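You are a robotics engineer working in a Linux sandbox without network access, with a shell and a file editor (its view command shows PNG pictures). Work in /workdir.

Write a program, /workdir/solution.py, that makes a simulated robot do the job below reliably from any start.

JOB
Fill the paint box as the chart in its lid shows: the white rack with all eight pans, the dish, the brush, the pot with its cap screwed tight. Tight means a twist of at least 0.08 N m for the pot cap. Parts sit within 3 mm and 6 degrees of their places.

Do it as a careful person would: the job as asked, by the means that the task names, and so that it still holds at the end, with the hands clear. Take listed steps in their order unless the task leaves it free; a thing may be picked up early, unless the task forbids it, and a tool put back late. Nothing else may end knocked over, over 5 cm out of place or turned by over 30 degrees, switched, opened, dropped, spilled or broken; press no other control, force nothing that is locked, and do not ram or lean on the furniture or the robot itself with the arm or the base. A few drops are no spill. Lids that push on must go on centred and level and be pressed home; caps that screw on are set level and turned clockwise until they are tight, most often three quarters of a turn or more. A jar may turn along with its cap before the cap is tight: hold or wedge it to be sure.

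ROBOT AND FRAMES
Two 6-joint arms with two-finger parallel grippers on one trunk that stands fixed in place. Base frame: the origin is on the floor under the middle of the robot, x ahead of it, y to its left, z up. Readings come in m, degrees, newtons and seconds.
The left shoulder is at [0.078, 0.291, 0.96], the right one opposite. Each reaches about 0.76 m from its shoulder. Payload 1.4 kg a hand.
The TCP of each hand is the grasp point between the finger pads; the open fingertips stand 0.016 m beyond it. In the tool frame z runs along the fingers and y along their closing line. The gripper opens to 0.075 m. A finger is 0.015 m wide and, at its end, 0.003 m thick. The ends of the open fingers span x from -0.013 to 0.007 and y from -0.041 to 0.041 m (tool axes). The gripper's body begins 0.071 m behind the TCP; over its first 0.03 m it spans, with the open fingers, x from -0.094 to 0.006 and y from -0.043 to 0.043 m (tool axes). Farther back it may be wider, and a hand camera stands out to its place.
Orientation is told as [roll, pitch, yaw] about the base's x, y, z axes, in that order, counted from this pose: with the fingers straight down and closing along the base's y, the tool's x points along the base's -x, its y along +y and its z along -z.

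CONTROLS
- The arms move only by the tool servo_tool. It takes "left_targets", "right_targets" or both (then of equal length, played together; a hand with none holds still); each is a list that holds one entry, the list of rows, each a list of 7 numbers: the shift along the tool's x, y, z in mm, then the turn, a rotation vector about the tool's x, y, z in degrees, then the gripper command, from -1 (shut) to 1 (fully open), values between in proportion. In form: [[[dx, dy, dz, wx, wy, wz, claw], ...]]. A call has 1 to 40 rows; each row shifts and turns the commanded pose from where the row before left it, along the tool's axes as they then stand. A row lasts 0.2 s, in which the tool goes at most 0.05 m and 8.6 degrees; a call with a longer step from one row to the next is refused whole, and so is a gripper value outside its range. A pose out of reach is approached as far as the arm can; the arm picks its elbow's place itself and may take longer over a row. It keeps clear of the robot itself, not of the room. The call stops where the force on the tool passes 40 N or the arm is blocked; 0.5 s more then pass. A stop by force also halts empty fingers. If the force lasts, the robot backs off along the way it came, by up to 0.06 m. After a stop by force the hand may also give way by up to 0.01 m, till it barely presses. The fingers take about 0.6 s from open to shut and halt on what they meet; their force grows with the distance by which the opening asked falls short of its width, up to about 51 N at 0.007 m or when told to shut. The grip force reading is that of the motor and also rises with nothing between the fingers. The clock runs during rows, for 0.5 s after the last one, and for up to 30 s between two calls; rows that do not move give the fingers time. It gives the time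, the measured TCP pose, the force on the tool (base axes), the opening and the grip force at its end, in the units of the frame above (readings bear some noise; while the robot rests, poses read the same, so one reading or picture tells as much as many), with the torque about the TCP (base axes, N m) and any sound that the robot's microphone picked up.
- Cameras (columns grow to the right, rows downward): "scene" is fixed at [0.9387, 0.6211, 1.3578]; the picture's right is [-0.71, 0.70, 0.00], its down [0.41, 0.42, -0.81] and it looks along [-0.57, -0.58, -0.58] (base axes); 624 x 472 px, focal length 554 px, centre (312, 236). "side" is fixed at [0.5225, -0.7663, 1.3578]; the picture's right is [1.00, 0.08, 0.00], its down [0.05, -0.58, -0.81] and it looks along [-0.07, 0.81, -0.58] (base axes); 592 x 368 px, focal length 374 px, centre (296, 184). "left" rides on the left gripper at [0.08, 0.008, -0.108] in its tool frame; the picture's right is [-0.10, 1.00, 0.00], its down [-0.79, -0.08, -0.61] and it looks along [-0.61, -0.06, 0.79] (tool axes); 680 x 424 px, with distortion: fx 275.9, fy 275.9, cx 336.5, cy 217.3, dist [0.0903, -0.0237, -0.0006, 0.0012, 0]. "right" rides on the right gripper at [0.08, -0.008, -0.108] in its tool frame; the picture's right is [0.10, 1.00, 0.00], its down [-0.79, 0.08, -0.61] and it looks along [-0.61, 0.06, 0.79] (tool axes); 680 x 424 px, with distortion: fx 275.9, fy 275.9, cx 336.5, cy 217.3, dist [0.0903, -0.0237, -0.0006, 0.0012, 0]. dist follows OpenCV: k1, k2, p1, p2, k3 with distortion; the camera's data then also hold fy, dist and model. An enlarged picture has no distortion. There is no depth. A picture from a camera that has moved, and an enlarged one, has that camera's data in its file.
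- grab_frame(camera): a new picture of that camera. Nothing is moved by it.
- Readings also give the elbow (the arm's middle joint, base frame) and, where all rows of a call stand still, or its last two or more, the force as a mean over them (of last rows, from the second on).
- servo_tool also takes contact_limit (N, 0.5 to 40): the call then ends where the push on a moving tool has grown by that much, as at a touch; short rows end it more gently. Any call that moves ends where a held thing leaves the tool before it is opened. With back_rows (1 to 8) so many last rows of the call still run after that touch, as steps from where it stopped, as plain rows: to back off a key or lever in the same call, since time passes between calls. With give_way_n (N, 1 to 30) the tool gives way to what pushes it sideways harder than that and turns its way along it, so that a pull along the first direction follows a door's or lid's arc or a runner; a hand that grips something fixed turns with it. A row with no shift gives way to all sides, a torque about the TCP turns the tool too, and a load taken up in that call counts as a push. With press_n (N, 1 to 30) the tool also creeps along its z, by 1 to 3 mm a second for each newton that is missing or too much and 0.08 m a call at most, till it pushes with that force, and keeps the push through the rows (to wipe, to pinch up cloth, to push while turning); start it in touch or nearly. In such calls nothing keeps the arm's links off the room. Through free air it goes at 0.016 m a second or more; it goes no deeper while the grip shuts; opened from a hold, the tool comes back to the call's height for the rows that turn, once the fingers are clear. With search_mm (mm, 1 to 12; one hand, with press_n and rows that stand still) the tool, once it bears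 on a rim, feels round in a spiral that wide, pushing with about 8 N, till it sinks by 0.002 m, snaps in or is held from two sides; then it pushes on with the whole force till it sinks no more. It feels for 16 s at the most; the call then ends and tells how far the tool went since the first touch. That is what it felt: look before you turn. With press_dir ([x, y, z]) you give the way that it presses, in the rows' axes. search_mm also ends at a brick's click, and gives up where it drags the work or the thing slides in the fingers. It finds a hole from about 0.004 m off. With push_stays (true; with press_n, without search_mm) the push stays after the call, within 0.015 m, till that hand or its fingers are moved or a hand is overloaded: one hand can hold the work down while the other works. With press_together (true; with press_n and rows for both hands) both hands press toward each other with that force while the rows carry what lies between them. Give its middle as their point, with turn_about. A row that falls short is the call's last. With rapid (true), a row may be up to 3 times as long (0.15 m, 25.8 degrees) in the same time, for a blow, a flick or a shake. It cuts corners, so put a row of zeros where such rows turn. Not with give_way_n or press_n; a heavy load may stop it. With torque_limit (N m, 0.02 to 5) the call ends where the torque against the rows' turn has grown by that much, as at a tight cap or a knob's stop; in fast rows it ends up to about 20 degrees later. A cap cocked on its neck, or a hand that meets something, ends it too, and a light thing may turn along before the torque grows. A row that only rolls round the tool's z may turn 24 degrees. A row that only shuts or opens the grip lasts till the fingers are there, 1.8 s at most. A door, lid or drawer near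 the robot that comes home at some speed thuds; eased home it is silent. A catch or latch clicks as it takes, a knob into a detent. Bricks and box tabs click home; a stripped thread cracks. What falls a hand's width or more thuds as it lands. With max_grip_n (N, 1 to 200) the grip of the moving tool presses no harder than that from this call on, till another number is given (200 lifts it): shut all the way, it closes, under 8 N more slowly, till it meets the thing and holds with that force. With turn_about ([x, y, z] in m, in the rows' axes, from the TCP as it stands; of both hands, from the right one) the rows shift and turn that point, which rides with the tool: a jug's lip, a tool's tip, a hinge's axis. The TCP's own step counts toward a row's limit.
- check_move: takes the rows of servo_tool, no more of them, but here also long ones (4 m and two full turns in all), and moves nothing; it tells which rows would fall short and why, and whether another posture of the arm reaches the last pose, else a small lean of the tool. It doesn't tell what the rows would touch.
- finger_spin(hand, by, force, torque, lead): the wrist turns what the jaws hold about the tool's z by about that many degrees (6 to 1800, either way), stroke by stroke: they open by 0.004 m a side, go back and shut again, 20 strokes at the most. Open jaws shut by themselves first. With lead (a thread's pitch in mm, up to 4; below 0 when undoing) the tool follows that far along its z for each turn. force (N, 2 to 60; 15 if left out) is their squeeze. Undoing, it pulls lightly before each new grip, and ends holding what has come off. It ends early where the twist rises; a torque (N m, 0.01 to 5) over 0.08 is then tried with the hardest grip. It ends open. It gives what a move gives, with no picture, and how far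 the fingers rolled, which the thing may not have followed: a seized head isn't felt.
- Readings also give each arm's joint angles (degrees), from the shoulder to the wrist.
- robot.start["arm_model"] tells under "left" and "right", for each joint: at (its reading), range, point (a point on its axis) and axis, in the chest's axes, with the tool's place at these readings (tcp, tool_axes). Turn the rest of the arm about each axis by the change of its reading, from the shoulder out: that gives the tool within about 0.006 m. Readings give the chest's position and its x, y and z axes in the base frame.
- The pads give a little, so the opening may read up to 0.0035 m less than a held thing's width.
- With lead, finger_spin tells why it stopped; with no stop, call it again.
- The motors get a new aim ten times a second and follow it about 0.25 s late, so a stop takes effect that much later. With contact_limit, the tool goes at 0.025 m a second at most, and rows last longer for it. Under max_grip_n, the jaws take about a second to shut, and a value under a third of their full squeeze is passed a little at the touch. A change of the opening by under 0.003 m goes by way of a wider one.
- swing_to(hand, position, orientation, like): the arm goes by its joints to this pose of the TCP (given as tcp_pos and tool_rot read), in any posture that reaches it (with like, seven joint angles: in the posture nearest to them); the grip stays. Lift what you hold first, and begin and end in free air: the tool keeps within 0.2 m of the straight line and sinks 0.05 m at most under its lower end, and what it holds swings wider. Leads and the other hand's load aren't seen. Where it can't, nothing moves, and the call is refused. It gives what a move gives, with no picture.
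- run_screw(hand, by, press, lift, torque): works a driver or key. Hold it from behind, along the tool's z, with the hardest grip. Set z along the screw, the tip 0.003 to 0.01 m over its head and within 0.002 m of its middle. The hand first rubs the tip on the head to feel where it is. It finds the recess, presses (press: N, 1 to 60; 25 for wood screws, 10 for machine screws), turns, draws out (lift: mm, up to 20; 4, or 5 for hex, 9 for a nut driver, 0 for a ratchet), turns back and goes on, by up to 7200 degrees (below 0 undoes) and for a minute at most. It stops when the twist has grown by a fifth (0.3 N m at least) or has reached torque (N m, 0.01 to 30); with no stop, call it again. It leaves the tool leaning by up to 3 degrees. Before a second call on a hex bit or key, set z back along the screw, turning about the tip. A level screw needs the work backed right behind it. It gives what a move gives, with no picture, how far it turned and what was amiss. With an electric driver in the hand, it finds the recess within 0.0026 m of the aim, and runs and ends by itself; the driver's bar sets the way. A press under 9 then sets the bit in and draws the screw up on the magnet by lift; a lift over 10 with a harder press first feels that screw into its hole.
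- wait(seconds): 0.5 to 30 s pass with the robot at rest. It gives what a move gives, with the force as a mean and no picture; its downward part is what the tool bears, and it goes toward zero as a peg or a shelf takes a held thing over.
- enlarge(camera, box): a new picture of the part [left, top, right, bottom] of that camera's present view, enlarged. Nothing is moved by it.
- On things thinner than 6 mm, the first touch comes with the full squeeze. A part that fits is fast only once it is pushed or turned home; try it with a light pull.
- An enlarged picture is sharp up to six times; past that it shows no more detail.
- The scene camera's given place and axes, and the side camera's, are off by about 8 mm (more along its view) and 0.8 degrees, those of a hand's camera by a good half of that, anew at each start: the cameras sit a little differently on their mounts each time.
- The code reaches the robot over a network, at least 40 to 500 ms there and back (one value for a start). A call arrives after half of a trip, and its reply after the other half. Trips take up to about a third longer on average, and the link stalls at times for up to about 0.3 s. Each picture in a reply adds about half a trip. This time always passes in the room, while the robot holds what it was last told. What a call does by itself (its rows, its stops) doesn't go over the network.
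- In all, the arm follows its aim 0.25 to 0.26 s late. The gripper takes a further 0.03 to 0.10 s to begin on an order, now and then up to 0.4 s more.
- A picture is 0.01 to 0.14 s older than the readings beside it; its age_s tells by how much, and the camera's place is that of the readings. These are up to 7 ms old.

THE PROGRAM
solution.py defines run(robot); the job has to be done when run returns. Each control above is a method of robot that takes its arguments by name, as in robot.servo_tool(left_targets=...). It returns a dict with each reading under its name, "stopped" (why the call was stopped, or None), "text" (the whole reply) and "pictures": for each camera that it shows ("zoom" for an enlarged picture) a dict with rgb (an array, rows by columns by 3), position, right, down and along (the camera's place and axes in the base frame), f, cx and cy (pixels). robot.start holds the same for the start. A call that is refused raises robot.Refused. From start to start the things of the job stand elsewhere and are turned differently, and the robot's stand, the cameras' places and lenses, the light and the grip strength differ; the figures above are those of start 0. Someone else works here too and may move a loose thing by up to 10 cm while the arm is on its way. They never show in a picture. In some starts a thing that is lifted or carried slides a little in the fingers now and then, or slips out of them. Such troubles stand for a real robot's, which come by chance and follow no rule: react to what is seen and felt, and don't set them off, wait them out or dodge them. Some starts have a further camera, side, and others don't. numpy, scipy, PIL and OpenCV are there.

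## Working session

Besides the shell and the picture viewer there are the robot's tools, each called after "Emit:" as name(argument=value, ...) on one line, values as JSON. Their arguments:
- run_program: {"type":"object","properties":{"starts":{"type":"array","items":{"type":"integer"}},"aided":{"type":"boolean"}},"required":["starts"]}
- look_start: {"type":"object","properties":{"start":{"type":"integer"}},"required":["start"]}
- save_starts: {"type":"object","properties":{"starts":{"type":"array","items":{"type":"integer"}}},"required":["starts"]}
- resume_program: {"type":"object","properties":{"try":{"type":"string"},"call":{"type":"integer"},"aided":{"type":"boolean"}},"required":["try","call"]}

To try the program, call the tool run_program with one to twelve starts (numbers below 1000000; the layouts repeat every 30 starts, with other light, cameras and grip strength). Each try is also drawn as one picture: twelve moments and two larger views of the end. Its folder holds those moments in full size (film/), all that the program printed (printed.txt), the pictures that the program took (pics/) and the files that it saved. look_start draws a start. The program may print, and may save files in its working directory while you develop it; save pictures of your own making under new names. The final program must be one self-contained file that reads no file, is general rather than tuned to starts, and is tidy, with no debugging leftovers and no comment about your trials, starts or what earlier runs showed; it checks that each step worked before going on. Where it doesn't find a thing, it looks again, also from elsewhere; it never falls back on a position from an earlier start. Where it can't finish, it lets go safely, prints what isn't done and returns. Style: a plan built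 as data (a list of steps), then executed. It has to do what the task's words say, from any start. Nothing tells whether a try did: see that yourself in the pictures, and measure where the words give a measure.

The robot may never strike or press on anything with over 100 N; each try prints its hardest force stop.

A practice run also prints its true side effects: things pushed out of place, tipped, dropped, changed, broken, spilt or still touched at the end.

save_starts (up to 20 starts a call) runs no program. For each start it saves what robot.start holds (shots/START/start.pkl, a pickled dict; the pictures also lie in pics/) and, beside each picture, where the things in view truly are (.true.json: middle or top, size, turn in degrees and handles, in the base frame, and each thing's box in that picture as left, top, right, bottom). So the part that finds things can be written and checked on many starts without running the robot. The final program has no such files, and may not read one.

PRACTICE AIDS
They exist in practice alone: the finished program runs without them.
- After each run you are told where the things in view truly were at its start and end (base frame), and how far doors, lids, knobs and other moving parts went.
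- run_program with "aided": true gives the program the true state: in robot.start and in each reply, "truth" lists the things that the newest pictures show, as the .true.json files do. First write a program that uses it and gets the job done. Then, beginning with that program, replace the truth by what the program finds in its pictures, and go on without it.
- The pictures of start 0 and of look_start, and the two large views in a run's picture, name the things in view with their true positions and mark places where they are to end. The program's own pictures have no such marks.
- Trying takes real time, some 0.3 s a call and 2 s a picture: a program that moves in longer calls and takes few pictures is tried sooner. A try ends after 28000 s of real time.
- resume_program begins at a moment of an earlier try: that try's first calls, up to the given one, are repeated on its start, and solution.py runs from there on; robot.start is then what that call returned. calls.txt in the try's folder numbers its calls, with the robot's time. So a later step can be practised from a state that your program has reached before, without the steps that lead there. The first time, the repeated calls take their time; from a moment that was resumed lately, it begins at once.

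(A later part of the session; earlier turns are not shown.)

```bash
cd /workdir; cat src/e_filter.py src/f_arm.py src/g_world.py
```

```text
# ---------------------------------------------------------------- what is known about where things are

class Filter:
    """A Kalman filter over the errors of all frames, six numbers to each."""

    def __init__(self):
        self.frames, self.cov = [], np.zeros((0, 0))

    def update(self, H, information, pull, floor):
        gain = self.cov @ H.T @ np.linalg.inv(np.eye(6) + information @ (H @ self.cov @ H.T + floor))
        self.cov = self.cov - gain @ information @ H @ self.cov
        self.cov = (self.cov + self.cov.T) / 2
        for frame, twist in zip(self.frames, (gain @ pull).reshape(-1, 6)):
            frame.correct(twist)

    def mix(self, slot, rows):
        """Replaces the errors in a slot by a linear mix of all errors."""
        self.cov[slot] = rows @ self.cov
        self.cov[:, slot] = self.cov @ rows.T


class Frame:
    """An uncertain pose that rides on a parent frame, or stands in the room."""

    def __init__(self, kalman, local, doubt, parent=None):
        self.kalman, self.slot = kalman, slice(len(kalman.cov), len(kalman.cov) + 6)
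        kalman.frames.append(self)
        kalman.cov = np.pad(kalman.cov, (0, 6))
        self.reset(local, doubt, parent)

    @property
    def outer(self):
        return self.parent.pose if self.parent else np.eye(4)

    @property
    def pose(self):
        return self.outer @ self.local

    def own_slope(self, point):
        return lever(point - self.pose[:3, 3]) @ np.kron(np.eye(2), self.outer[:3, :3])

    def slope(self, point):
        """How the twist at a point that rides on this frame depends on the filter's errors."""
        H = self.parent.slope(point) if self.parent else np.zeros((6, len(self.kalman.cov)))
        H[:, self.slot] += self.own_slope(point)
        return H

    def correct(self, twist):
        self.local = nudge(self.local, twist)

    def loosen(self, doubt):
        self.kalman.cov[self.slot, self.slot] += doubt

    def fade(self, share):
        self.kalman.cov[self.slot] *= share
        self.kalman.cov[:, self.slot] *= share

    def reset(self, local, doubt, parent=None):
        self.local, self.parent = local, parent
        self.fade(0)
        self.loosen(doubt)

    def attach(self, parent):
        """Lets the frame ride on another parent from where it is."""
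        T = self.pose
        H = self.slope(T[:3, 3]) - (parent.slope(T[:3, 3]) if parent else 0)
        self.parent = parent
        self.local = inverse(self.outer) @ T
        self.kalman.mix(self.slot, np.kron(np.eye(2), self.outer[:3, :3].T) @ H)

    def expect(self, local, deviations):
        """Tells the filter that the pose on the parent is about this, by deviations in mm and degrees."""
        H = np.eye(len(self.kalman.cov))[self.slot]
        information = np.diag((np.array(deviations) * np.repeat([MM, DEG], 3)) ** -2.0)
        self.kalman.update(H, information, information @ offset(local, self.local), 0)


class Linkage(Frame):
    """An arm's joints: they are off their readings by offsets, by the first one's play and by the wrist's sag."""

    def __init__(self, kalman, hand, base):
        super().__init__(kalman, np.eye(4), np.diag(np.array([0.5, 1, 1, 2, 1.3, 2.3]) * DEG) ** 2, base)
        self.hand, self.offsets, self.play, self.q = hand, np.zeros(6), 0.0, None

    def errors(self, q):
        weight = jacobian(self.hand, q, apply(forward(self.hand, q), HAND_MIDDLE))[2] * -HAND_WEIGHT
        return self.offsets + WRIST_GIVE * weight + self.play * np.eye(6)[0]

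    def read(self, q):
        if self.q is not None:
            self.play = np.clip(self.play - (q - self.q)[0], -PLAY, PLAY)
        self.q = q
        self.correct(np.zeros(6))

    def own_slope(self, point):
        J = jacobian(self.hand, self.q + self.offsets, apply(inverse(self.outer), point))
        return np.kron(np.eye(2), self.outer[:3, :3]) @ J

    def correct(self, twist):
        self.offsets = self.offsets + twist
        self.local = forward(self.hand, self.q + self.errors(self.q))
# ---------------------------------------------------------------- moving an arm with soft joints

# How far each joint trails its aim: after a long move, and when nudged forward or back.
TRAIL = np.array([0.28, 0.95, 0.6, 0.55, 0.6, 0.45]) * DEG
BREAKAWAY = np.array([[0.26, 0.75, 0.32, 0.39, 0.49, 0.1], [0.25, 1.03, 0.45, 0.39, 0.5, 0.1]]) * DEG
# The robot keeps its last aim until the new one differs enough; a twitch of the last joint sees to that.
TWITCH = np.array([0, 0, 0, 0, 0, 0.65]) * DEG
TOOL_DOUBT, TOOL_JITTER = spread(1.1, 1.1, 0.28, 0.28), spread(0.15, 0.15, 0.04, 0.04)
NUDGE_SCATTER = np.array([0.2, 0.12, 0.13, 0.13, 0.11, 0.1]) * DEG
STIFFNESS = np.array([80, 80, 80, 10, 10, 10])
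FULL_WIDTH = 0.075


def reported_pose(reply, hand):
    R = Rotation.from_euler("xyz", reply[f"{hand}_tool_rot"], degrees=True).as_matrix()
    return pose(R @ DOWN, reply[f"{hand}_tcp_pos"])


class Arm:
    """One arm. Postures are joint readings; poses are where the tool truly is, as the filter has it."""

    def __init__(self, robot, kalman, hand):
        self.robot, self.hand = robot, hand
        pivot, L = shift(*shoulder(hand)), lever(-shoulder(hand))
        doubt = np.diag(np.r_[np.array([8, 2.5, 4]) * MM, np.array([0.3, 0.5, 0.15]) * DEG] ** 2)
        self.base = Frame(kalman, pivot @ pose(Ry(-DEG)) @ inverse(pivot), L @ doubt @ L.T)
        self.linkage = Linkage(kalman, hand, self.base)
        self.tool = Frame(kalman, np.eye(4), TOOL_DOUBT, self.linkage)
        self.aim = reported_pose(robot.start, hand)
        self.mount = inverse(self.aim) @ camera_pose(robot.start["pictures"][hand])
        self.camera = Frame(kalman, self.mount, spread(3, 5, 0.4, 0.4), self.tool)
        self.opening, self.width, self.breakaway = FULL_WIDTH, robot.start[f"{hand}_width"], BREAKAWAY.copy()
        self.linkage.read(joints(hand, self.aim))

    @property
    def q(self):
        return self.linkage.q

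    def read(self, T):
        """Takes in a pose as the motors report it; the farther the arm went, the less its last error holds."""
        q = joints(self.hand, T)
        if q is not None:
            travel = np.abs(q - self.q).max()
            keep = np.exp(-travel / (30 * DEG))
            self.tool.local = nudge(np.eye(4), keep * offset(self.tool.local, np.eye(4)))
            self.tool.fade(keep)
            self.tool.loosen((1 - keep ** 2) * TOOL_DOUBT + min(1, travel / (0.2 * DEG)) * TOOL_JITTER)
            self.linkage.read(q)

    def posture(self, T):
        """The readings at which the tool, coming from where it is, truly is at a pose; or None."""
        q = joints(self.hand, inverse(self.base.local) @ T @ inverse(self.tool.local))
        if q is None:
            return None
        q = q - self.linkage.errors(q)
        if abs(q[0] - self.q[0]) > 0.05 * DEG:
            q[0] += self.linkage.play + PLAY * np.sign(q[0] - self.q[0])
        return q

    def pose_at(self, q):
        return self.base.local @ forward(self.hand, q + self.linkage.errors(q)) @ self.tool.local

    def body(self, q, width):
        points = body_points(self.hand, q + self.linkage.errors(q), width)
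        return np.c_[apply(self.base.local, points[:, :3]), points[:, 3]]

    def send(self, aims, **options):
        """Aims the joints at each posture in turn, one to a row."""
        claw = float(np.clip(2 * self.opening / FULL_WIDTH - 1, -1, 1))
        for first in range(0, len(aims), 40):
            rows = []
            for q in aims[first:first + 40]:
                step = inverse(self.aim) @ forward(self.hand, q)
                move, twist = (step[:3, 3] / MM).round(1), (turn_vector(step[:3, :3]) / DEG).round(2)
                self.aim = self.aim @ pose(turn(twist * DEG), move * MM)
                rows.append([*move.tolist(), *twist.tolist(), claw])
            reply = self.robot.servo_tool(**{f"{self.hand}_targets": [rows]}, **options)
            self.width = reply[f"{self.hand}_width"]
            self.read(reported_pose(reply, self.hand))
            short = [key for key in reply if "out of reach" in key]
            if reply["stopped"] or short:
                self.renew_aim(reply)
                raise Trouble(f"the {self.hand} arm was stopped: {reply['stopped'] or short[0]}")
        return reply

    def renew_aim(self, reply):
        """After a stop the robot's aim is not known; a swing to where the tool stands sets it."""
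        self.aim = reported_pose(reply, self.hand)
        try:
            reply = self.robot.swing_to(hand=self.hand, position=reply[f"{self.hand}_tcp_pos"], orientation=reply[f"{self.hand}_tool_rot"])
            self.read(reported_pose(reply, self.hand))
        except self.robot.Refused:
            pass

    def follow(self, postures, pace=3.5 * DEG, **options):
        """Goes through postures, aiming ahead by what the joints trail, and comes to rest without strain."""
        aims, last = [], self.q
        for q in postures:
            lead = TRAIL * np.tanh((q - last) / (0.3 * DEG))
            count = int(max(np.abs(q - last).max() / pace, np.abs(offset(forward(self.hand, q), forward(self.hand, last))[3:]).sum() / (1.7 * pace))) + 1
            aims += [last + (q - last) * k / count + lead for k in range(1, count + 1)]
            last = q
        return self.send([*aims, aims[-1] + TWITCH, aims[-1] - TWITCH, last + TWITCH, last], **options)

    def glide(self, T, pace=1.0 * DEG):
        """Goes to a pose nearby, about straight."""
        start = self.tool.pose
        way = offset(T, start)
        count = int(np.linalg.norm(way[:3]) / 0.03) + 1
        postures = [self.posture(nudge(start, way * k / count)) for k in range(1, count + 1)]
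        if min(map(room, postures)) < 0:
            raise Trouble(f"the {self.hand} arm cannot reach there")
        self.follow(postures, pace)

    def error(self, T, point):
        """The twist, at a point given in the tool's frame, that would bring the tool to a pose."""
        return offset(T @ shift(*point), self.tool.pose @ shift(*point))

    def settle(self, T, point, tolerance):
        """Nudges as few joints as will do until the tool is at a pose, within a tolerance in mm and degrees."""
        tolerance = np.array(tolerance) * np.repeat([MM, DEG], 3)
        for _ in range(8):
            error = self.error(T, point) / tolerance
            if np.abs(error).max() < 1:
                return True
            J = jacobian(self.hand, self.q, apply(forward(self.hand, self.q), np.array(point))) / tolerance[:, None]
            options = []
            for moved in list(itertools.product((False, True), repeat=6))[1:]:
                change = np.linalg.lstsq(J * moved, error, rcond=1e-9)[0] * moved
                options.append((((J @ change - error) ** 2).sum() + 0.5 * ((J * NUDGE_SCATTER * moved) ** 2).sum(), tuple(change)))
            self.nudge_joints(np.array(min(options)[1]))
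        return False

    def nudge_joints(self, change):
        """Breaks the joints loose for a small change, and learns how much that takes."""
        start, sign = self.q, np.sign(change)
        if sign[0]:
            change[0] += self.linkage.play + PLAY * sign[0]
        side, joint = (sign < 0).astype(int), np.arange(6)
        peak = start + change + sign * self.breakaway[side, joint]
        self.send([peak + TWITCH, peak - TWITCH, peak + TWITCH, start + change - TWITCH, start + change])
        self.breakaway[side, joint] += 0.5 * sign * np.clip(start + change - self.q, -0.3 * DEG, 0.3 * DEG)
        self.breakaway = np.clip(self.breakaway, BREAKAWAY - 0.3 * DEG, BREAKAWAY + 0.5 * DEG)

    def strain(self, force, point):
        """How far beyond the joints to aim for the tool to push with a force at a point."""
        J = jacobian(self.hand, self.q, apply(forward(self.hand, self.q), np.array(point)))
        return J[:3].T @ force / STIFFNESS

    def press(self, newtons, point):
        """Pushes straight down on what the tool touches, and lets off again."""
        strain = self.strain(-newtons * UP, point)
        strain += TRAIL * np.tanh(strain / (0.5 * DEG))
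        ramp = np.linspace(0, 1, int(np.abs(strain).max() / (2 * DEG)) + 3)[1:]
        start = self.q
        self.send([start + strain * share for share in (*ramp, 1, 1)])
        pressed = self.q
        self.send([pressed + (start + strain - pressed) * (1 - share) for share in ramp])

    def grip(self, opening, **options):
        self.opening = opening
        self.send([joints(self.hand, self.aim)] * 3, **options)
# ---------------------------------------------------------------- keeping track of the parts

SHAPES = {"box": box_shape(), "rack": rack_shape(), "dish": dish_shape(), "stand": stand_shape(), "brush": brush_shape(),
          "pot": pot_shape(), **{paint: pan_shape(paint) for paint in PAINTS}, "cap": cap_shape()}
LID = lid_shape()
OPEN_FINGERS = Shape([solid for side in (-1, 1) for solid in placed(shift(y=side * FULL_WIDTH / 2), finger_solids(side)[:3])], 1.5)
UNKNOWN = spread(300, 0.3, 0.2, 60)
GOOD_FIT = 0.35


class Part(Frame):
    def __init__(self, kalman, name):
        super().__init__(kalman, np.eye(4), UNKNOWN)
        self.name, self.shape, self.look, self.handling = name, SHAPES[name], LOOKS[name], HANDLING.get(name)
        self.found, self.skin = False, self.shape.skin(0.008)

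    def corners(self, margin=0.0):
        low, high = self.shape.low - margin, self.shape.high + margin
        return apply(self.pose, np.array(list(itertools.product(*zip(low, high)))))

    def rides_on(self, frame):
        return self.parent is frame or isinstance(self.parent, Part) and self.parent.rides_on(frame)

    def items(self):
        return [(shape, self.pose) for shape in [self.shape] + [LID] * (self.name == "box")]


class World:
    """The arms, the cameras and the parts, and the ways to look at them."""

    def __init__(self, robot):
        self.robot, self.kalman = robot, Filter()
        self.arms = {hand: Arm(robot, self.kalman, hand) for hand in SIDE}
        self.cameras = {name: self.arms[name].camera if name in SIDE else Frame(self.kalman, camera_pose(picture), spread(7, 7, 0.7, 0.7))
                        for name, picture in robot.start["pictures"].items()}
        self.exposure = dict.fromkeys(self.cameras)
        self.parts = {name: Part(self.kalman, name) for name in SHAPES}

    def items(self, *without):
        return [item for part in self.parts.values() if part.found and part not in without for item in part.items()]

    def hands(self):
        return [item for arm in self.arms.values() for item in hand_items(arm.tool.pose, arm.width)]

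    def view(self, name, points=None):
        """A new picture, enlarged on the points if there are any."""
        full = self.robot.start["pictures"][name]
        size, box = np.array(full["rgb"].shape[1::-1]), None
        if points is not None:
            local = apply(inverse(self.cameras[name].pose), points)
            pixels = full["f"] * local[:, :2] / np.maximum(local[:, 2:], 0.01) + [full["cx"], full["cy"]]
            low, high = np.clip(pixels.min(0) - 12, 0, size), np.clip(pixels.max(0) + 12, 0, size)
            half = size / 2 * max(((high - low) / size).max(), 0.3 if name in SIDE else 0.17)
            if half[0] < 0.4 * size[0]:
                middle = np.clip((low + high) / 2, half, size - half)
                box = [int(round(v)) for v in (*(middle - half), *(middle + half))]
        reply = self.robot.enlarge(camera=name, box=box) if box else self.robot.grab_frame(camera=name)
        return self.take_in(name, reply["pictures"]["zoom" if box else name])

    def take_in(self, name, picture):
        if name in SIDE:
            self.arms[name].read(camera_pose(picture) @ inverse(self.arms[name].mount))
        view = View(picture, self.cameras[name], self.exposure[name])
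        self.exposure[name] = view.exposure
        return view

    def relation(self, view, frame):
        """How a frame's pose before the camera depends on the filter's errors, and its doubt."""
        view.T = view.camera.pose
        H = frame.slope(frame.pose[:3, 3]) - view.camera.slope(frame.pose[:3, 3])
        return H, H @ self.kalman.cov @ H.T + spread(0.2, 0.2, 0.15, 0.15)

    def accept(self, fit, H):
        if fit.quality > GOOD_FIT:
            self.kalman.update(H, fit.information, fit.pull, fit.floor)
        return fit.quality > GOOD_FIT

    def calibrate(self, arm):
        """Finds how the camera sits on the hand from the open fingers."""
        corners = np.array(list(itertools.product((-0.03, 0.015), (-0.052, 0.052), (-0.012, 0.028))))
        view = self.view(arm.hand, apply(arm.tool.pose, corners))
        H, doubt = self.relation(view, arm.tool)
        return self.accept(measure(view, OPEN_FINGERS, arm.tool.pose, doubt, [(PALM, arm.tool.pose)]), H)

    def observe(self, view, part, slack=None):
        """Measures a part where it is expected or, if it may have slid, within the slack. Gives the fit."""
        H, doubt = self.relation(view, part)
        others = self.items(part) + part.items()[1:] + self.hands()
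        fit = measure(view, part.shape, part.pose, doubt, others)
        if slack is not None and fit.shown > 0.2 and fit.quality < 0.85:
            own = H[:, part.slot]
            wide = measure(view, part.shape, part.pose, doubt + own @ slack @ own.T, others)
            if wide.quality > max(fit.quality + 0.06, part.look.sure - 0.1):
                part.loosen(slack)
                fit = wide
        self.accept(fit, H)
        return fit

    def detect(self, view, part):
        """Looks for a part anywhere on the table in a view."""
        others, best = self.items(part) + self.hands(), (0, None, None)
        view.T = view.camera.pose
        for T in spot(view, part.look.colour, part.look.patch, part.look.yaws * DEG, others):
            H = view.camera.slope(T[:3, 3])
            deviation = np.sqrt(np.diag(H @ self.kalman.cov @ H.T))
            doubt = spread(0.1 * part.shape.radius / MM + 4, 0.5 + deviation[2] / MM, 0.3 + deviation[3:5].max() / DEG, 6)
            for variant in part.look.variants:
                fit = measure(view, part.shape, T @ variant, doubt, others)
                best = max(best, (fit.quality * min(1, fit.shown + 0.2), fit, T @ variant), key=lambda entry: entry[0])
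        score, fit, T = best
        if score > part.look.sure:
            part.reset(T, UNKNOWN)
            part.found = self.accept(fit, self.relation(view, part)[0])
        return score > part.look.sure
```

```bash
cd /workdir; cat src/h_planner.py src/i_job.py; cat dev/tr.py dev/rec.py dev/dbg.py solution.py tools/build.py
```

```text
# ---------------------------------------------------------------- choosing grasps and ways

# A way to stand at a part: what it costs, the turn of the part that is used, and the way in and out.
Stance = namedtuple("Stance", "cost turn away")
# A way to move a part with one grasp.
Move = namedtuple("Move", "cost arm grip hold pick place")
HOVER = 0.035


def stance(arm, T, width, obstacles):
    """The cost of having the tool at a pose, and a free way out from there; None if it cannot be."""
    q = arm.posture(T)
    if room(q) < 3:
        return None
    clear = clearance(arm.body(q, width), obstacles)
    if clear < -0.5 * MM:
        return None
    outward = T[:3, 3] - shoulder(arm.hand)
    for away in (UP, -T[:3, 2]):
        above = [arm.posture(shift(*away * HOVER * share) @ T) for share in (0.3, 1)]
        if min(map(room, above)) > 1.5 and all(clearance(arm.body(a, width), obstacles) > min(clear, 0.004) - MM for a in above):
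            lean = np.arccos(np.clip(-T[2, 2], -1, 1))
            return ((lean / (30 * DEG)) ** 2 + 1.5 * np.exp(-clear / (1.5 * MM)) + 4 / room(q) + 0.3 * (q[5] / (90 * DEG)) ** 2
                    + 2 * np.hypot(*outward[:2]) + (away is not UP)), away
    return None


def stances(world, part, T, opened, obstacles, keys=None):
    """The best stance at a part in a pose, for each arm and grasp that has one."""
    found = {}
    for arm, (index, (grip, hold)) in itertools.product(world.arms.values(), enumerate(grasps(part.handling))):
        if keys is None or (arm, index) in keys:
            width = (grip.width + (2 * grip.gap if opened else 1)) * MM
            options = [(stance(arm, T @ S @ hold, width, obstacles), S) for S in part.handling.turns]
            options = [Stance(option[0], S, option[1]) for option, S in options if option]
            if options:
                found[arm, index] = min(options, key=lambda option: option.cost)
    return found


def best_move(part, picks, places):
    holds = grasps(part.handling)
    moves = [Move(picks[key].cost + 1.5 * places[key].cost, key[0], *holds[key[1]], picks[key], places[key])
             for key in picks if key in places]
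    return min(moves, key=lambda move: move.cost, default=None)


def route(world, arm, goal, load=None):
    """Postures that lead to a goal clear of everything, as low and as short as may be."""
    start, width = arm.q, max(arm.width, arm.opening)
    other = next(a for a in world.arms.values() if a is not arm)
    carried = [part for part in world.parts.values() if part is load or load and part.rides_on(load)]
    obstacles = world.items(*carried) + [(shape, other.tool.pose) for shape in (PALM, CAMERA)]

    def margins(q):
        points, T = arm.body(q, width), arm.pose_at(q)
        if load:
            points = np.vstack([points, np.pad(apply(T @ load.local, load.skin), ((0, 0), (0, 1)))])
        return T[:3, 3], clearance(points, obstacles), (points[:, 2] - points[:, 3]).min() - TABLE

    ends, checked = [margins(start), margins(goal)], {}

    def allowed(q):
        place, clear, height = margins(q)
        gone = [np.linalg.norm(place - end[0]) for end in ends]
        return (clear > min(0.012, *(end[1] - MM + 0.2 * d for end, d in zip(ends, gone)))
                and height > min(0.025, *(end[2] - MM + 0.2 * d for end, d in zip(ends, gone))))

    def free(a, b):
        key = (*a, *b)
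        if key not in checked:
            shares = np.linspace(0, 1, int(np.abs(b - a).max() / (1.5 * DEG)) + 3)[1:]
            checked[key] = all(allowed(a + (b - a) * t) for t in np.random.default_rng(0).permutation(shares))
        return checked[key]

    def detours(q):
        T = arm.pose_at(q)
        inward = (shoulder(arm.hand) - T[:3, 3]) * [1, 1, 0]
        inward /= np.linalg.norm(inward)
        yield 0, q
        for up, back in itertools.product((0.015, 0.035, 0.07, 0.12, 0.18), (0, 0.06, 0.13)):
            for lean in (0, 12 * DEG):
                via = arm.posture(nudge(T, np.r_[up * UP + back * inward, lean * np.cross(UP, inward)]))
                if room(via) > 1.5:
                    yield up + 0.8 * back + 0.2 * lean, via
                    break

    pairs = sorted(itertools.product(detours(start), detours(goal)), key=lambda pair: pair[0][0] + pair[1][0])
    for (_, a), (_, b) in pairs:
        if free(start, a) and free(b, goal) and free(a, b):
            return [q for q in (a, b) if q is not start and q is not goal] + [goal]
    raise Trouble(f"no free way for the {arm.hand} arm")
# ---------------------------------------------------------------- the job

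# A step: a part, what it goes into, its pose there, how high the rim stands over that, and the push that seats it.
Step = namedtuple("Step", "part home seat rim push")
# Where the left hand looks from: x, y, z, heading and lean. The right hand's places mirror these.
LOOKOUTS = [(0.36, 0.18, 1.0, 0, 0), (0.36, 0.18, 1.0, 0, 28), (0.40, 0.36, 1.0, -15, 20), (0.30, 0.33, 0.98, 0, 0)]
PARKED = (0.24, 0.42, 0.97, 25, 5)
MOVED = spread(7, 0.1, 0.1, 8)
SLID = spread(3, 3, 6, 6)


def make_plan(chart):
    def pocket(name, height):
        return shift(*np.array([*POCKETS[name][:2], height]) * MM)

    return [*(Step(paint, "rack", shift(0, y * MM, 3 * MM), 6 * MM, 4) for paint, y in zip(chart, WELLS)),
            Step("rack", "box", pocket("rack", 7.8), 5 * MM, 6),
            Step("dish", "box", pocket("dish", 7.8), 4 * MM, 5),
            Step("brush", "box", pocket("brush", 15.5), 10 * MM, 8),
            Step("pot", "box", pocket("pot", 7.8), 8 * MM, 5)]


class Job:
    def __init__(self, robot):
        self.world = World(robot)
        self.parts, self.arms = self.world.parts, self.world.arms

    def travel(self, arm, T, load=None):
        goal = arm.posture(T)
        if room(goal) < 0.5:
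            raise Trouble(f"the {arm.hand} arm cannot reach there")
        arm.follow(route(self.world, arm, goal, load))

    def station(self, arm, x, y, z, heading, lean):
        side = SIDE[arm.hand]
        T = pose(tool_axes(side * heading * DEG, lean * DEG), (x, side * y, z))
        if np.linalg.norm(arm.tool.pose[:3, 3] - T[:3, 3]) > 0.03 or np.abs(arm.posture(T) - arm.q).max() > 5 * DEG:
            self.travel(arm, T)

    def make_way_for(self, arm):
        for other in self.arms.values():
            if other is not arm:
                self.station(other, *PARKED)

    def review(self, view):
        """Follows up all loose parts in a wide view, and looks for those that are lost."""
        for part in self.parts.values():
            if part.found and part.parent is None:
                part.loosen(spread(0.5, 0, 0, 0.5))
                fit = self.world.observe(view, part, MOVED)
                part.found = fit.quality > GOOD_FIT or fit.shown < 0.7
        for part in self.parts.values():
            if not part.found and (self.parts["box"].found or part.name == "box"):
                self.world.detect(view, part)

    def survey(self):
        for k, lookout in enumerate(LOOKOUTS):
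            for arm in self.arms.values():
                self.station(arm, *lookout)
                if k == 0:
                    self.world.calibrate(arm)
                self.review(self.world.view(arm.hand))
            if k > 0 and all(part.found for part in self.parts.values() if part.handling):
                return

    def pick(self, part, move):
        arm, grip = move.arm, move.grip
        self.make_way_for(arm)
        arm.opening, expected = (grip.width + 2 * grip.gap) * MM, part.pose

        def goal():
            return part.pose @ move.pick.turn @ move.hold

        self.travel(arm, shift(*move.pick.away * HOVER) @ goal())
        self.review(self.world.view(arm.hand))
        change = offset(part.pose, expected)
        if not part.found or np.linalg.norm(change[:3]) > 0.015 or abs(change[5]) > 12 * DEG:
            raise Trouble(f"the {part.name} is not where it was")
        arm.glide(shift(*move.pick.away * 0.4 * HOVER) @ goal())
        arm.glide(goal())
        if self.world.observe(self.world.view(arm.hand, part.corners(0.012)), part, MOVED).quality < GOOD_FIT:
            raise Trouble(f"the {part.name} is not between the fingers")
        arm.settle(goal(), PAD, (1, 1, 0.8, 2, 2, 2.5))
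        arm.grip(0, max_grip_n=part.handling.squeeze)
        self.check_hold(arm, part, grip)
        part.local = part.local @ move.pick.turn
        part.attach(arm.tool)
        part.loosen(np.diag([0.5 * MM, 3 * MM, 0.4 * MM, 3 * DEG, 1 * DEG, 4 * DEG]) ** 2)
        part.expect(inverse(move.hold), (50, 0.5, 50, 1, 50, 1))
        arm.glide(shift(*move.pick.away * HOVER) @ arm.tool.pose, 1.5 * DEG)
        self.check_hold(arm, part, grip)

    def check_hold(self, arm, part, grip):
        if not -4.5 < arm.width / MM - grip.width < 2.5:
            raise Trouble(f"the {part.name} is not held")

    def sight(self, arm, part, home, seat):
        """Measures the held part and what it goes into in one picture; gives its offset from the seat."""
        view = self.world.view(arm.hand, np.vstack([part.corners(0.01), apply(home.pose @ seat @ inverse(part.pose), part.corners(0.022))]))
        fits = [self.world.observe(view, home, MOVED), self.world.observe(view, part, SLID)]
        if min(fit.quality for fit in fits) < GOOD_FIT:
            raise Trouble(f"the {part.name} or the {home.name} is not where it should be")
        return offset(inverse(home.pose @ seat) @ part.pose, np.eye(4))

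    def insert(self, part, step, move):
        arm, home, seat = move.arm, self.parts[step.home], step.seat @ move.place.turn
        reach = np.abs(part.skin[:, :2]).max() / MM
        tolerance = np.array([0.35, 0.35, 0.8, *np.minimum(np.array([0.9, 0.9, 0.45]) / reach / DEG, [1.5, 1.5, 1])])

        def goal(height):
            return shift(z=height) @ home.pose @ seat @ inverse(part.local)

        self.travel(arm, shift(*move.place.away * 0.8 * HOVER) @ goal(0), part)
        self.check_hold(arm, part, move.grip)
        self.sight(arm, part, home, seat)
        for attempt in range(4):
            arm.glide(goal(step.rim + 2.5 * MM))
            for _ in range(3):
                self.sight(arm, part, home, seat)
                off = np.abs(arm.error(goal(step.rim + 2 * MM), part.local[:3, 3])) / np.repeat([MM, DEG], 3)
                if (off < 1.4 * tolerance).all():
                    break
                arm.settle(goal(step.rim + 2 * MM), part.local[:3, 3], tolerance)
            arm.glide(shift(z=-step.rim - 3 * MM) @ arm.tool.pose, 0.5 * DEG)
            arm.press(step.push, part.local[:3, 3])
            part.loosen(spread(0.5, 0.5, 2, 2))
            home.loosen(spread(0.7, 0, 0, 0.5))
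            off = self.sight(arm, part, home, seat)
            if off[2] < 1.8 * MM and np.hypot(*off[:2]) < 2 * MM and np.hypot(*off[3:5]) * reach < 2:
                self.release(arm, part, move, 1.5)
                part.reset(step.seat, spread(0.3, 0.3, 0.5, 0.6), home)
                arm.glide(shift(*move.place.away * HOVER) @ arm.tool.pose, 1.5 * DEG)
                return
        raise Trouble(f"the {part.name} does not go in")

    def release(self, arm, part, move, gap):
        arm.grip((move.grip.width + 2 * gap) * MM)
        part.attach(None)

    def put(self, step):
        part, home = self.parts[step.part], self.parts[step.home]
        obstacles = self.world.items(*[p for p in self.parts.values() if p is part])
        picks = stances(self.world, part, part.pose, True, obstacles)
        places = stances(self.world, part, home.pose @ step.seat, False, obstacles, picks)
        move = best_move(part, picks, places)
        if move is None:
            raise Trouble(f"no way to move the {part.name}")
        self.pick(part, move)
        self.insert(part, step, move)


def run(robot):
    job = Job(robot)
    job.survey()
    for step in make_plan(PAINTS):
        job.put(step)
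"""dev: wraps the job with logging"""
import sys,time,traceback,os
from dbg import *
from rec import Rec
class T: pass
def install(robot,pics=True):
    G=T();G.robot=robot;G.n=0;G.job=None
    os.makedirs('dbg',exist_ok=True)
    def clock():
        for n,k,r in robot.log[::-1]:
            if 'clock' in r: return r['clock']
    def P(*a): print('[%d %.0f]'%(len(robot.log)-1,clock()),*a,file=G.f,flush=True)
    G.P=P;G.f=open('trace.txt','w')
    def wrap(cls,name,after=None,before=None):
        o=getattr(cls,name)
        def f(self,*a,**k):
            if before: before(self,*a,**k)
            r=o(self,*a,**k)
            if after: after(self,r,*a,**k)
            return r
        setattr(cls,name,f)
    def lean(X): return np.arccos(-X[2,2])/DEG
    wrap(Job,'pick',before=lambda s,part,m,*a:P('PICK',part.name,m.arm.hand,'w',m.grip.width,'lean %.0f cost %.1f %.1f'%(lean(m.hold),m.pick.cost,m.place.cost),'q',m.arm.posture(part.pose@m.pick.turn@m.hold)/DEG),
        after=lambda s,r,part,m,*a:P(' held w %.1f'%(m.arm.width*1e3),'in hand',offset(part.local,inverse(m.hold))*U))
    wrap(Job,'sight',after=lambda s,r,arm,part,*a:P('  sight',r*U,'q',G.q[-2:]))
    wrap(Arm,'glide',after=lambda s,r,X,*a,**k:P('  glide err',s.error(X,PAD)*U))
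    G.nud=0
    def nb(s,c): G.nud+=1
    wrap(Arm,'nudge_joints',before=nb)
    def sa(s,r,X,p,t): P('  settle',r,G.nud,s.error(X,p)*U);G.nud=0
    wrap(Arm,'settle',after=sa)
    def pb(s,*a,**k): G.T0=s.tool.pose
    wrap(Arm,'press',before=pb,after=lambda s,r,*a,**k:P('  press moved',offset(s.tool.pose@shift(*PAD),G.T0@shift(*PAD))*U,'F',robot.log[-2][2].get(s.hand+'_wrist_force')))
    G.q=[];G.view=None
    def oa(s,r,view,part,*a):
        G.q.append(round(r.quality,2))
        if r.quality<GOOD_FIT and r.shown>.5: P('   poor',part.name,'%.2f %.2f'%(r.quality,r.shown))
    wrap(World,'observe',after=oa)
    wrap(World,'detect',after=lambda s,r,view,part,*a:r and P('   found',part.name,part.pose[:2,3]*1e3))
    def flush():
        if G.view and pics:
            v,n=G.view;w=G.job.world;v.T=v.camera.pose
            cv2.imwrite('dbg/%04d.jpg'%n,draw(v,w.items()+w.hands(),1),[1,80])
        G.view=None
    G.flush=flush
    def va(s,r,*a,**k): G.view=(r,len(robot.log)-1)
    wrap(World,'view',before=lambda *a,**k:flush(),after=va)
    wrap(Arm,'send',before=lambda *a,**k:flush())
    def ji(s,r,*a): G.job=s
    wrap(Job,'__init__',after=ji)
    return G
def main(robot,body,pics=True):
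    robot=Rec(robot);G=install(robot,pics);t0=time.process_time()
    try: body(robot,G)
    except Exception: traceback.print_exc(file=G.f);print(traceback.format_exc()[-300:])
    G.flush();G.P('cpu %.0f'%(time.process_time()-t0));robot.save()
import pickle,time,cv2,numpy as np
class Rec:
    """Wraps the robot; logs calls, with pictures as PNG/JPEG bytes."""
    def __init__(s,robot):
        s._r=robot;s.start=robot.start;s.Refused=robot.Refused;s.log=[('start',{},s.pack(robot.start))];s.truth={}
        s.note(robot.start)
    def note(s,r):
        for t in r.get('truth',[]): s.truth[t['name']]=t
    def pack(s,r):
        r={k:v for k,v in r.items() if k not in('arm_model',)}
        if r.get('pictures'): r['pictures']={k:{**p,'rgb':cv2.imencode('.png',p['rgb'])[1]} for k,p in r['pictures'].items()}
        return r
    def __getattr__(s,name):
        def call(**k):
            r=getattr(s._r,name)(**k);s.log.append((name,k,s.pack(r)));s.note(r);return r
        return call
    def save(s,name='rec.pkl'):
        for i in range(0,len(s.log),200): pickle.dump(s.log[i:i+200],open(name+str(i//200),'wb'))
def unpack(r):
    r=dict(r)
    if r.get('pictures'): r['pictures']={k:{**p,'rgb':cv2.imdecode(p['rgb'],1)} for k,p in r['pictures'].items()}
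    return r
def load(run):
    import glob
    return [x for f in sorted(glob.glob(f'/workdir/runs/{run}/rec.pkl*'),key=lambda f:int(f.split('pkl')[1])) for x in pickle.load(open(f,'rb'))]
class Replay:
    class Refused(Exception): pass
    def __init__(s,run):
        s.log=load(run);s.start=unpack(s.log[0][2]);s.i=0;s.truth={t['name']:t for t in s.start.get('truth',[])}
    def __getattr__(s,name):
        def call(**k):
            s.i+=1;n,kk,r=s.log[s.i]
            if (n in('enlarge','grab_frame'))!=(name in('enlarge','grab_frame')): raise RuntimeError(f'replay {s.i}: {n} vs {name}')
            r=unpack(r)
            for t in r.get('truth',[]): s.truth[t['name']]=t
            if n in('enlarge','grab_frame'):
                p=list(r['pictures'].values())[0];r['pictures']={'zoom':p,kk['camera']:p}
            return r
        return call
import sys; sys.path.insert(0,'/workdir/tools')
from sol import *
import sol
from mont import mont
np.set_printoptions(precision=2,suppress=True,linewidth=170)
U=np.repeat([1e3,1/DEG],3)
NAME={'paint box':'box','pan rack':'rack','mixing dish':'dish','paint brush':'brush','water pot':'pot','pot cap':'cap',**{c+' paint pan':c for c in PAINTS}}
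def tpose(t): return on_table(*t['centre'][:2],(t['yaw']+90)*DEG)
def truths(tr): return {NAME[n]:tpose(t) for n,t in tr.items() if n in NAME}
def perr(name,T,Tt):
    per={'pot':90,'cap':1e-3,'box':360,'brush':360}.get(name,180);d=(yaw_of(T)-yaw_of(Tt))/DEG
    return np.r_[(T[:2,3]-Tt[:2,3])*1e3,(d+per/2)%per-per/2]
def draw(view,items,k=1,others=()):
    im=cv2.resize(np.clip(view.rgb[:,:,::-1],0,255).astype(np.uint8),None,fx=k,fy=k,interpolation=cv2.INTER_CUBIC)
    for i,(shape,T) in enumerate(items):
        o=Outline(view,shape,T,[*items[:i],*items[i+1:],*others],2000,1.5)
        for u in view.project(apply(T,o.points)): cv2.circle(im,tuple(int(x) for x in (((u+.5)*k-.5)*8).round()),5,(0,255,0),-1,cv2.LINE_AA,3)
    return im
import sys; sys.path.insert(0,'/workdir/dev')
from tr import *
def body(robot,G):
    job=Job(robot);job.survey()
    for step in make_plan(PAINTS)[:4]:
        try: job.put(step)
        except Trouble as e:
            G.P('TROUBLE',e)
            if 'no way' not in str(e): raise
def run(robot): main(robot,body)
import glob,sys
src=[open(f).read().strip('\n') for f in sorted(glob.glob('/workdir/src/[a-z]_*.py'))]
text='\n\n\n'.join(src)+'\n'
open('/workdir/dev/sol.py','w').write(text)
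if 'final' in sys.argv: open('/workdir/solution.py','w').write(text)
print(len(text.splitlines()),'lines')
```

```bash
cd /workdir; ls runs/012_start8 runs/012_start8/dbg | head -100; wc runs/012_start*/trace.txt; head -150 runs/012_start8/trace.txt | cut -c1-230
```

```text
runs/012_start8:
calls.txt
dbg
film
film.png
pics
printed.txt
rec.pkl0
solution.py
trace.txt

runs/012_start8/dbg:
0002.jpg
0003.jpg
0005.jpg
0006.jpg
0008.jpg
0010.jpg
0013.jpg
0016.jpg
0022.jpg
0024.jpg
0028.jpg
0030.jpg
0036.jpg
0045.jpg
0057.jpg
0059.jpg
0068.jpg
0077.jpg
0089.jpg
0091.jpg
0100.jpg
0109.jpg
0121.jpg
   94   959  5915 runs/012_start4/trace.txt
   71   666  4205 runs/012_start8/trace.txt
  165  1625 10120 total
[3 5]    found box [541.78 -53.  ]
[3 5]    found rack [534.45 362.01]
[3 5]    found dish [ 674.77 -292.25]
[3 5]    found brush [ 470.85 -298.97]
[3 5]    found pot [399.19 -62.95]
[3 5]    found yellow [405.54 144.28]
[3 5]    found orange [368.33 334.44]
[3 5]    found red [447.01 264.53]
[3 5]    found pink [522.7  190.58]
[3 5]    found purple [453.24 181.81]
[3 5]    found blue [450.27 375.12]
[3 5]    found green [460.52 117.04]
[6 13]    found black [402.69  15.23]
[6 13]    found cap [ 356.7 -335.1]
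[10 22] PICK yellow left w 30 lean 0 cost 0.9 2.6 q [22.25 44.41 90.35 49.98 92.56 17.97]
[14 35]   glide err [ 0.58 -2.12  1.39 -0.17 -0.44 -0.15]
[15 37]   glide err [ 1.16 -0.75  2.12 -0.24 -0.15 -0.05]
[18 40]   settle True 2 [ 0.03 -0.24  0.79 -0.52  0.22  0.01]
[20 44]   glide err [-1.14  1.04  0.21  0.12  0.28 -0.12]
[20 44]  held w 29.2 in hand [-0.04 -0.01 -0.79  0.05  0.19 -0.  ]
[22 49]   sight [-3.28  0.97 26.06  1.08  0.8   0.62] q [np.float64(0.75), np.float64(0.57)]
[23 52]   glide err [ 0.64  0.65  0.57 -0.07 -0.15 -0.03]
[24 52]   sight [ 0.06 -0.14  7.68  0.12 -0.05 -0.13] q [np.float64(0.75), np.float64(0.68)]
[25 55]   glide err [ 0.83 -0.36 -4.34  0.06 -0.08 -0.12]
[27 57]   press moved [-0.34 -0.51 -0.72 -0.12 -0.19  0.09] F [-0.4, -0.8, 6.6]
[28 57]   sight [ 1.03 -1.23  2.35 -0.07 -0.4  -0.2 ] q [np.float64(0.75), np.float64(0.71)]
[29 60]   glide err [-0.69  1.19  0.79  0.26  0.    0.07]
[30 60]   sight [ 1.13 -1.09  7.29 -0.11 -0.09 -0.14] q [np.float64(0.75), np.float64(0.66)]
[35 68]   settle True 5 [ 0.32 -0.22  0.59 -0.43 -0.08 -0.31]
[36 68]   sight [ 1.34 -3.55  9.55 -1.55 -0.8  -0.43] q [np.float64(0.73), np.float64(0.71)]
[44 81]   settle False 8 [-0.95 -0.36 -2.83  0.7   0.35 -0.47]
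[45 81]   sight [ 1.93 -0.65 11.01 -0.66 -0.5   0.24] q [np.float64(0.75), np.float64(0.62)]
[53 94]   settle False 8 [-0.48  0.44 -3.42  0.76  0.03 -0.18]
[54 96]   glide err [-0.54  0.3  -8.19  0.01  0.49  0.06]
[56 98]   press moved [-0.19  0.18  0.57  0.    0.1  -0.07] F [0.8, 0.5, 7.5]
[57 98]   sight [ 1.47 -0.8  10.81 -0.68 -0.66 -0.21] q [np.float64(0.74), np.float64(0.63)]
[58 100]   glide err [-0.77 -1.2  -2.13  0.01  0.45 -0.45]
[59 100]   sight [ 1.97 -0.13 10.42 -0.03 -0.45  0.3 ] q [np.float64(0.75), np.float64(0.62)]
[67 113]   settle False 8 [-1.53 -0.59 -2.61 -0.11  0.05  0.14]
[68 113]   sight [ 0.57 -0.05 10.43  0.2   0.03 -0.14] q [np.float64(0.75), np.float64(0.63)]
[76 126]   settle False 8 [-1.73 -0.81 -3.15 -0.38  0.56  0.15]
[77 126]   sight [ 0.88 -0.19 10.47  0.34 -0.36 -0.22] q [np.float64(0.74), np.float64(0.63)]
[85 139]   settle False 8 [-1.32 -0.27 -2.85 -0.21  0.01 -0.76]
[86 142]   glide err [-0.09 -0.19 -8.7  -0.11  0.3   0.18]
[88 144]   press moved [-0.59 -0.35 -0.02 -0.1   0.1   0.02] F [-2.3, -1.3, 5.7]
[89 144]   sight [ 0.19 -1.05 10.54  0.37 -0.09  1.24] q [np.float64(0.75), np.float64(0.63)]
[90 147]   glide err [-1.79 -0.06 -2.3  -0.24  0.71 -0.13]
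[91 147]   sight [ 1.95  1.03 10.71  0.31 -0.91 -0.06] q [np.float64(0.75), np.float64(0.6)]
[99 160]   settle False 8 [-1.95 -1.12 -3.64  0.01  1.11 -0.37]
[100 160]   sight [ 1.88  0.73 11.09  0.17 -1.12  0.27] q [np.float64(0.75), np.float64(0.6)]
[108 173]   settle False 8 [-0.76 -0.1  -2.47  0.02  1.02 -0.41]
[109 173]   sight [ 0.72  1.27  9.09  2.15 -1.06  0.25] q [np.float64(0.74), np.float64(0.68)]
[117 186]   settle False 8 [ 0.05  0.06 -0.82 -1.86  1.44 -0.19]
[118 188]   glide err [-0.01  0.1  -8.84 -0.09  0.4   0.09]
[120 191]   press moved [-0.28 -0.15 -0.09  0.08 -0.3   0.02] F [1.0, 0.6, 7.6]
[121 191]   sight [ 1.41  1.    8.75  2.44 -1.89  0.39] q [np.float64(0.75), np.float64(0.64)]
[121 191] TROUBLE the yellow does not go in
Traceback (most recent call last):
  File "/workdir/dev/tr.py", line 54, in main
    try: body(robot,G)
         ~~~~^^^^^^^^^
  File "solution.py", line 6, in body
    try: job.put(step)
         ~~~~~~~^^^^^^
  File "/workdir/dev/sol.py", line 1292, in put
    self.insert(part, step, move)
    ~~~~~~~~~~~^^^^^^^^^^^^^^^^^^
  File "/workdir/dev/sol.py", line 1277, in insert
    raise Trouble(f"the {part.name} does not go in")
sol.Trouble: the yellow does not go in
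[121 191] cpu 16
```

```bash
cd /workdir; sed -i 's/G.q.append(round(r.quality,2))/G.q.append(float(round(r.quality,2)))/' dev/tr.py; sed 's/np.float64//g' runs/012_start4/trace.txt | cut -c1-150 | sed -n 14,84p; cat tools/mont.py; cat runs/012_start8/printed.txt | tail -30 | cut -c1-300
```

```text
[16 43]    found purple [325.49 370.71]
[18 49] PICK yellow left w 19 lean 8 cost 0.9 2.1 q [-17.98  29.72 114.58  33.44  94.21  42.69]
[22 63]   glide err [ 3.21  0.82  3.7   0.24 -0.62 -0.25]
[23 65]   glide err [ 1.76  0.56  3.03  0.16 -0.56 -0.15]
[27 72]   settle True 3 [ 0.09 -0.34 -0.19 -0.15 -0.21 -0.02]
[29 78]   glide err [-0.31 -0.26 -2.51 -0.1   0.19 -0.08]
[29 78]  held w 18.1 in hand [ 0.08 -0.    0.29  0.02  0.02  0.  ]
[31 82]   sight [-2.6  -1.61 25.44 -0.94 -0.29 -0.05] q [(0.76), (0.46)]
[32 86]   glide err [-0.58  0.26  1.38  0.2   0.05 -0.13]
[33 86]   sight [ 0.63 -0.44  6.41 -0.07 -0.24  0.51] q [(0.75), (0.43)]
[40 102]   settle True 7 [ 0.02 -0.26  0.64 -0.11  0.25  0.16]
[41 102]   sight [ 0.16 -0.26  6.98  0.02 -0.4  -0.13] q [(0.76), (0.42)]
[42 106]   glide err [ 1.2   0.36 -2.62  0.05 -0.19 -0.24]
[44 109]   press moved [-0.14 -0.2   0.48 -0.01  0.1   0.01] F [-0.8, 0.3, 6.1]
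[45 109]   sight [-0.01 -0.73  0.98  0.36 -0.49  0.3 ] q [(0.76), (0.43)]
[47 116]   glide err [ 0.23 -0.08  0.49 -0.02 -0.03  0.11]
[47 116] PICK orange left w 30 lean 0 cost 0.7 2.0 q [  2.03  25.59 122.57  35.83  88.75  38.28]
[50 125]   glide err [ 2.59  0.12  2.57  0.03 -0.59 -0.14]
[51 128]   glide err [ 2.76  0.28  2.53  0.09 -0.69 -0.01]
[55 135]   settle True 3 [-0.16  0.09 -0.11 -0.18  0.03 -0.32]
[57 140]   glide err [-1.65  0.27 -1.68  0.01  0.49 -0.09]
[57 140]  held w 29.4 in hand [0.02 0.   0.12 0.01 0.13 0.02]
[59 145]   sight [-0.52  2.13 25.4   1.48 -1.11 -0.08] q [(0.76), (0.7)]
[60 149]   glide err [ 0.19  0.99  2.39 -0.05 -0.27 -0.01]
[61 149]   sight [ 0.28 -0.76  6.41  0.14  0.33  0.37] q [(0.72), (0.7)]
[64 156]   settle True 3 [ 0.07  0.04  0.71 -0.3  -0.32  0.66]
[65 156]   sight [-0.44 -0.1   7.32  0.38  0.39 -0.36] q [(0.71), (0.69)]
[66 160]   glide err [-0.14 -0.16 -1.16 -0.05 -0.01  0.06]
[68 164]   press moved [ 0.26 -0.    0.32  0.01 -0.1   0.  ] F [-0.7, -0.4, 6.4]
[69 164]   sight [ 0.66  0.86 -0.3   0.5   0.54 -0.2 ] q [(0.69), (0.75)]
[71 169]   glide err [-0.53  0.27  0.68  0.12  0.01 -0.17]
[71 169] PICK red left w 19 lean 0 cost 1.7 2.1 q [ -9.05  66.07  48.21  69.53  88.93 -96.51]
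[75 187]   glide err [ 1.62 -0.93  2.36 -0.01 -0.55 -0.03]
[76 189]   glide err [ 1.19 -1.45  1.77 -0.21 -0.15 -0.53]
[82 200]   settle True 5 [ 0.46 -0.08 -0.5   0.5  -0.25  0.33]
[84 206]   glide err [ 1.29  0.05  3.16  0.01 -0.51 -0.1 ]
[84 206]  held w 18.1 in hand [ 0.06  0.02  0.58 -0.03  0.51 -0.01]
[86 213]   sight [-1.15 -0.58 24.61 -0.07 -0.73  0.25] q [(0.66), (0.63)]
[87 217]   glide err [-0.95  0.34  0.5   0.12  0.27 -0.11]
[88 217]   sight [ 1.42 -0.27  7.99 -0.15 -0.53  0.02] q [(0.69), (0.74)]
[89 220]   settle True 1 [-0.14 -0.07  0.2   0.14  0.23  0.44]
[90 220]   sight [ 0.31 -0.15  7.64 -0.25 -0.46 -0.46] q [(0.69), (0.72)]
[91 224]   glide err [ 0.44  0.02 -5.01 -0.04  0.11 -0.05]
[93 228]   press moved [-0.67 -0.06  0.18 -0.01  0.1   0.  ] F [-0.9, -0.3, 5.8]
[94 228]   sight [-0.28 -0.27  3.8  -0.28 -0.92 -0.51] q [(0.67), (0.74)]
[95 232]   glide err [-0.35  0.35  1.23  0.25 -0.08 -0.21]
[96 232]   sight [ 0.42 -0.36  7.31 -0.43 -0.    0.26] q [(0.68), (0.73)]
[97 236]   glide err [-1.55 -0.18 -2.33 -0.    0.26  0.11]
[99 240]   press moved [-0.51 -0.15 -0.26 -0.02  0.2   0.12] F [-3.0, 0.5, 5.2]
[100 240]   sight [ 2.12 -0.65  0.18 -0.21 -0.52 -0.03] q [(0.67), (0.68)]
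[101 243]   glide err [ 1.91  0.59  2.89  0.17 -0.42  0.01]
[102 243]   sight [-1.71 -0.78  5.41 -0.33  0.45 -0.11] q [(0.66), (0.71)]
[104 248]   settle True 2 [-0.15  0.3  -0.21  0.16 -0.04 -0.03]
[105 248]   sight [ 0.19 -0.16  8.2  -0.15  0.1  -0.01] q [(0.67), (0.73)]
[106 252]   glide err [ 1.01  0.33 -4.    0.1  -0.25  0.02]
[108 256]   press moved [-0.3   0.02  0.22 -0.02  0.3  -0.01] F [2.7, 0.6, 7.3]
[109 256]   sight [-0.98 -0.36  3.02 -0.38  0.41 -0.1 ] q [(0.65), (0.73)]
[110 259]   glide err [-0.51 -0.26  1.29  0.18 -0.03 -0.01]
[111 259]   sight [ 0.09  0.16  6.79 -0.1   0.07  0.06] q [(0.66), (0.71)]
[114 267]   settle True 3 [-0.22 -0.01 -0.37  0.09 -0.27 -0.41]
[115 267]   sight [ 0.99 -0.1   8.51 -0.21  0.02  0.34] q [(0.67), (0.73)]
[121 281]   settle True 6 [ 0.14  0.11  0.2   0.24 -0.09 -0.16]
[122 281]   sight [-0.13 -0.08  7.83 -0.21  0.08  0.13] q [(0.67), (0.73)]
[123 284]   glide err [ 0.02  0.14 -4.28  0.03  0.06 -0.02]
[125 288]   press moved [-0.48 -0.02  0.11  0.    0.   -0.03] F [-1.7, -0.1, 6.8]
[126 288]   sight [-0.5  -0.51  2.6  -0.47 -0.3   0.04] q [(0.65), (0.73)]
[126 288] TROUBLE the red does not go in
Traceback (most recent call last):
  File "/workdir/dev/tr.py", line 54, in main
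    try: body(robot,G)
         ~~~~^^^^^^^^^
import cv2,sys,numpy as np
def mont(files,out,cols=3,w=None):
    ims=[cv2.imread(f) if isinstance(f,str) else f for f in files]
    if w: ims=[cv2.resize(i,(w,int(i.shape[0]*w/i.shape[1])),interpolation=cv2.INTER_AREA if w<i.shape[1] else cv2.INTER_CUBIC) for i in ims]
    H=max(i.shape[0] for i in ims);W=max(i.shape[1] for i in ims)
    rows=(len(ims)+cols-1)//cols
    M=np.zeros((rows*H,cols*W,3),np.uint8)
    for k,i in enumerate(ims):
        M[k//cols*H:k//cols*H+i.shape[0],k%cols*W:k%cols*W+i.shape[1]]=i
    cv2.imwrite(out,M)
if __name__=='__main__':
    mont(sys.argv[4:],sys.argv[1],int(sys.argv[2]),int(sys.argv[3]) or None)
ry: job.put(step)
         ~~~~~~~^^^^^^
  File "/workdir/dev/sol.py", line 1292, in put
    self.insert(part, step, move)
    ~~~~~~~~~~~^^^^^^^^^^^^^^^^^^
  File "/workdir/dev/sol.py", line 1277, in insert
    raise Trouble(f"the {part.name} does not go in")
sol.Trouble: the yellow does not go in
```

```bash
cd /workdir; python -c "
import cv2,numpy as np
ims=[cv2.imread(f'runs/012_start8/dbg/{n:04d}.jpg') for n in (22,24,28,30,36,45)]
print([i.shape for i in ims])
ims=[cv2.resize(i,(800,500)) for i in ims]
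cv2.imwrite('view/a.png',np.vstack([np.hstack(ims[:2]),np.hstack(ims[2:4]),np.hstack(ims[4:])]))
"
```

```text
[(423, 680, 3), (423, 680, 3), (423, 680, 3), (423, 680, 3), (423, 680, 3), (423, 680, 3)]
```

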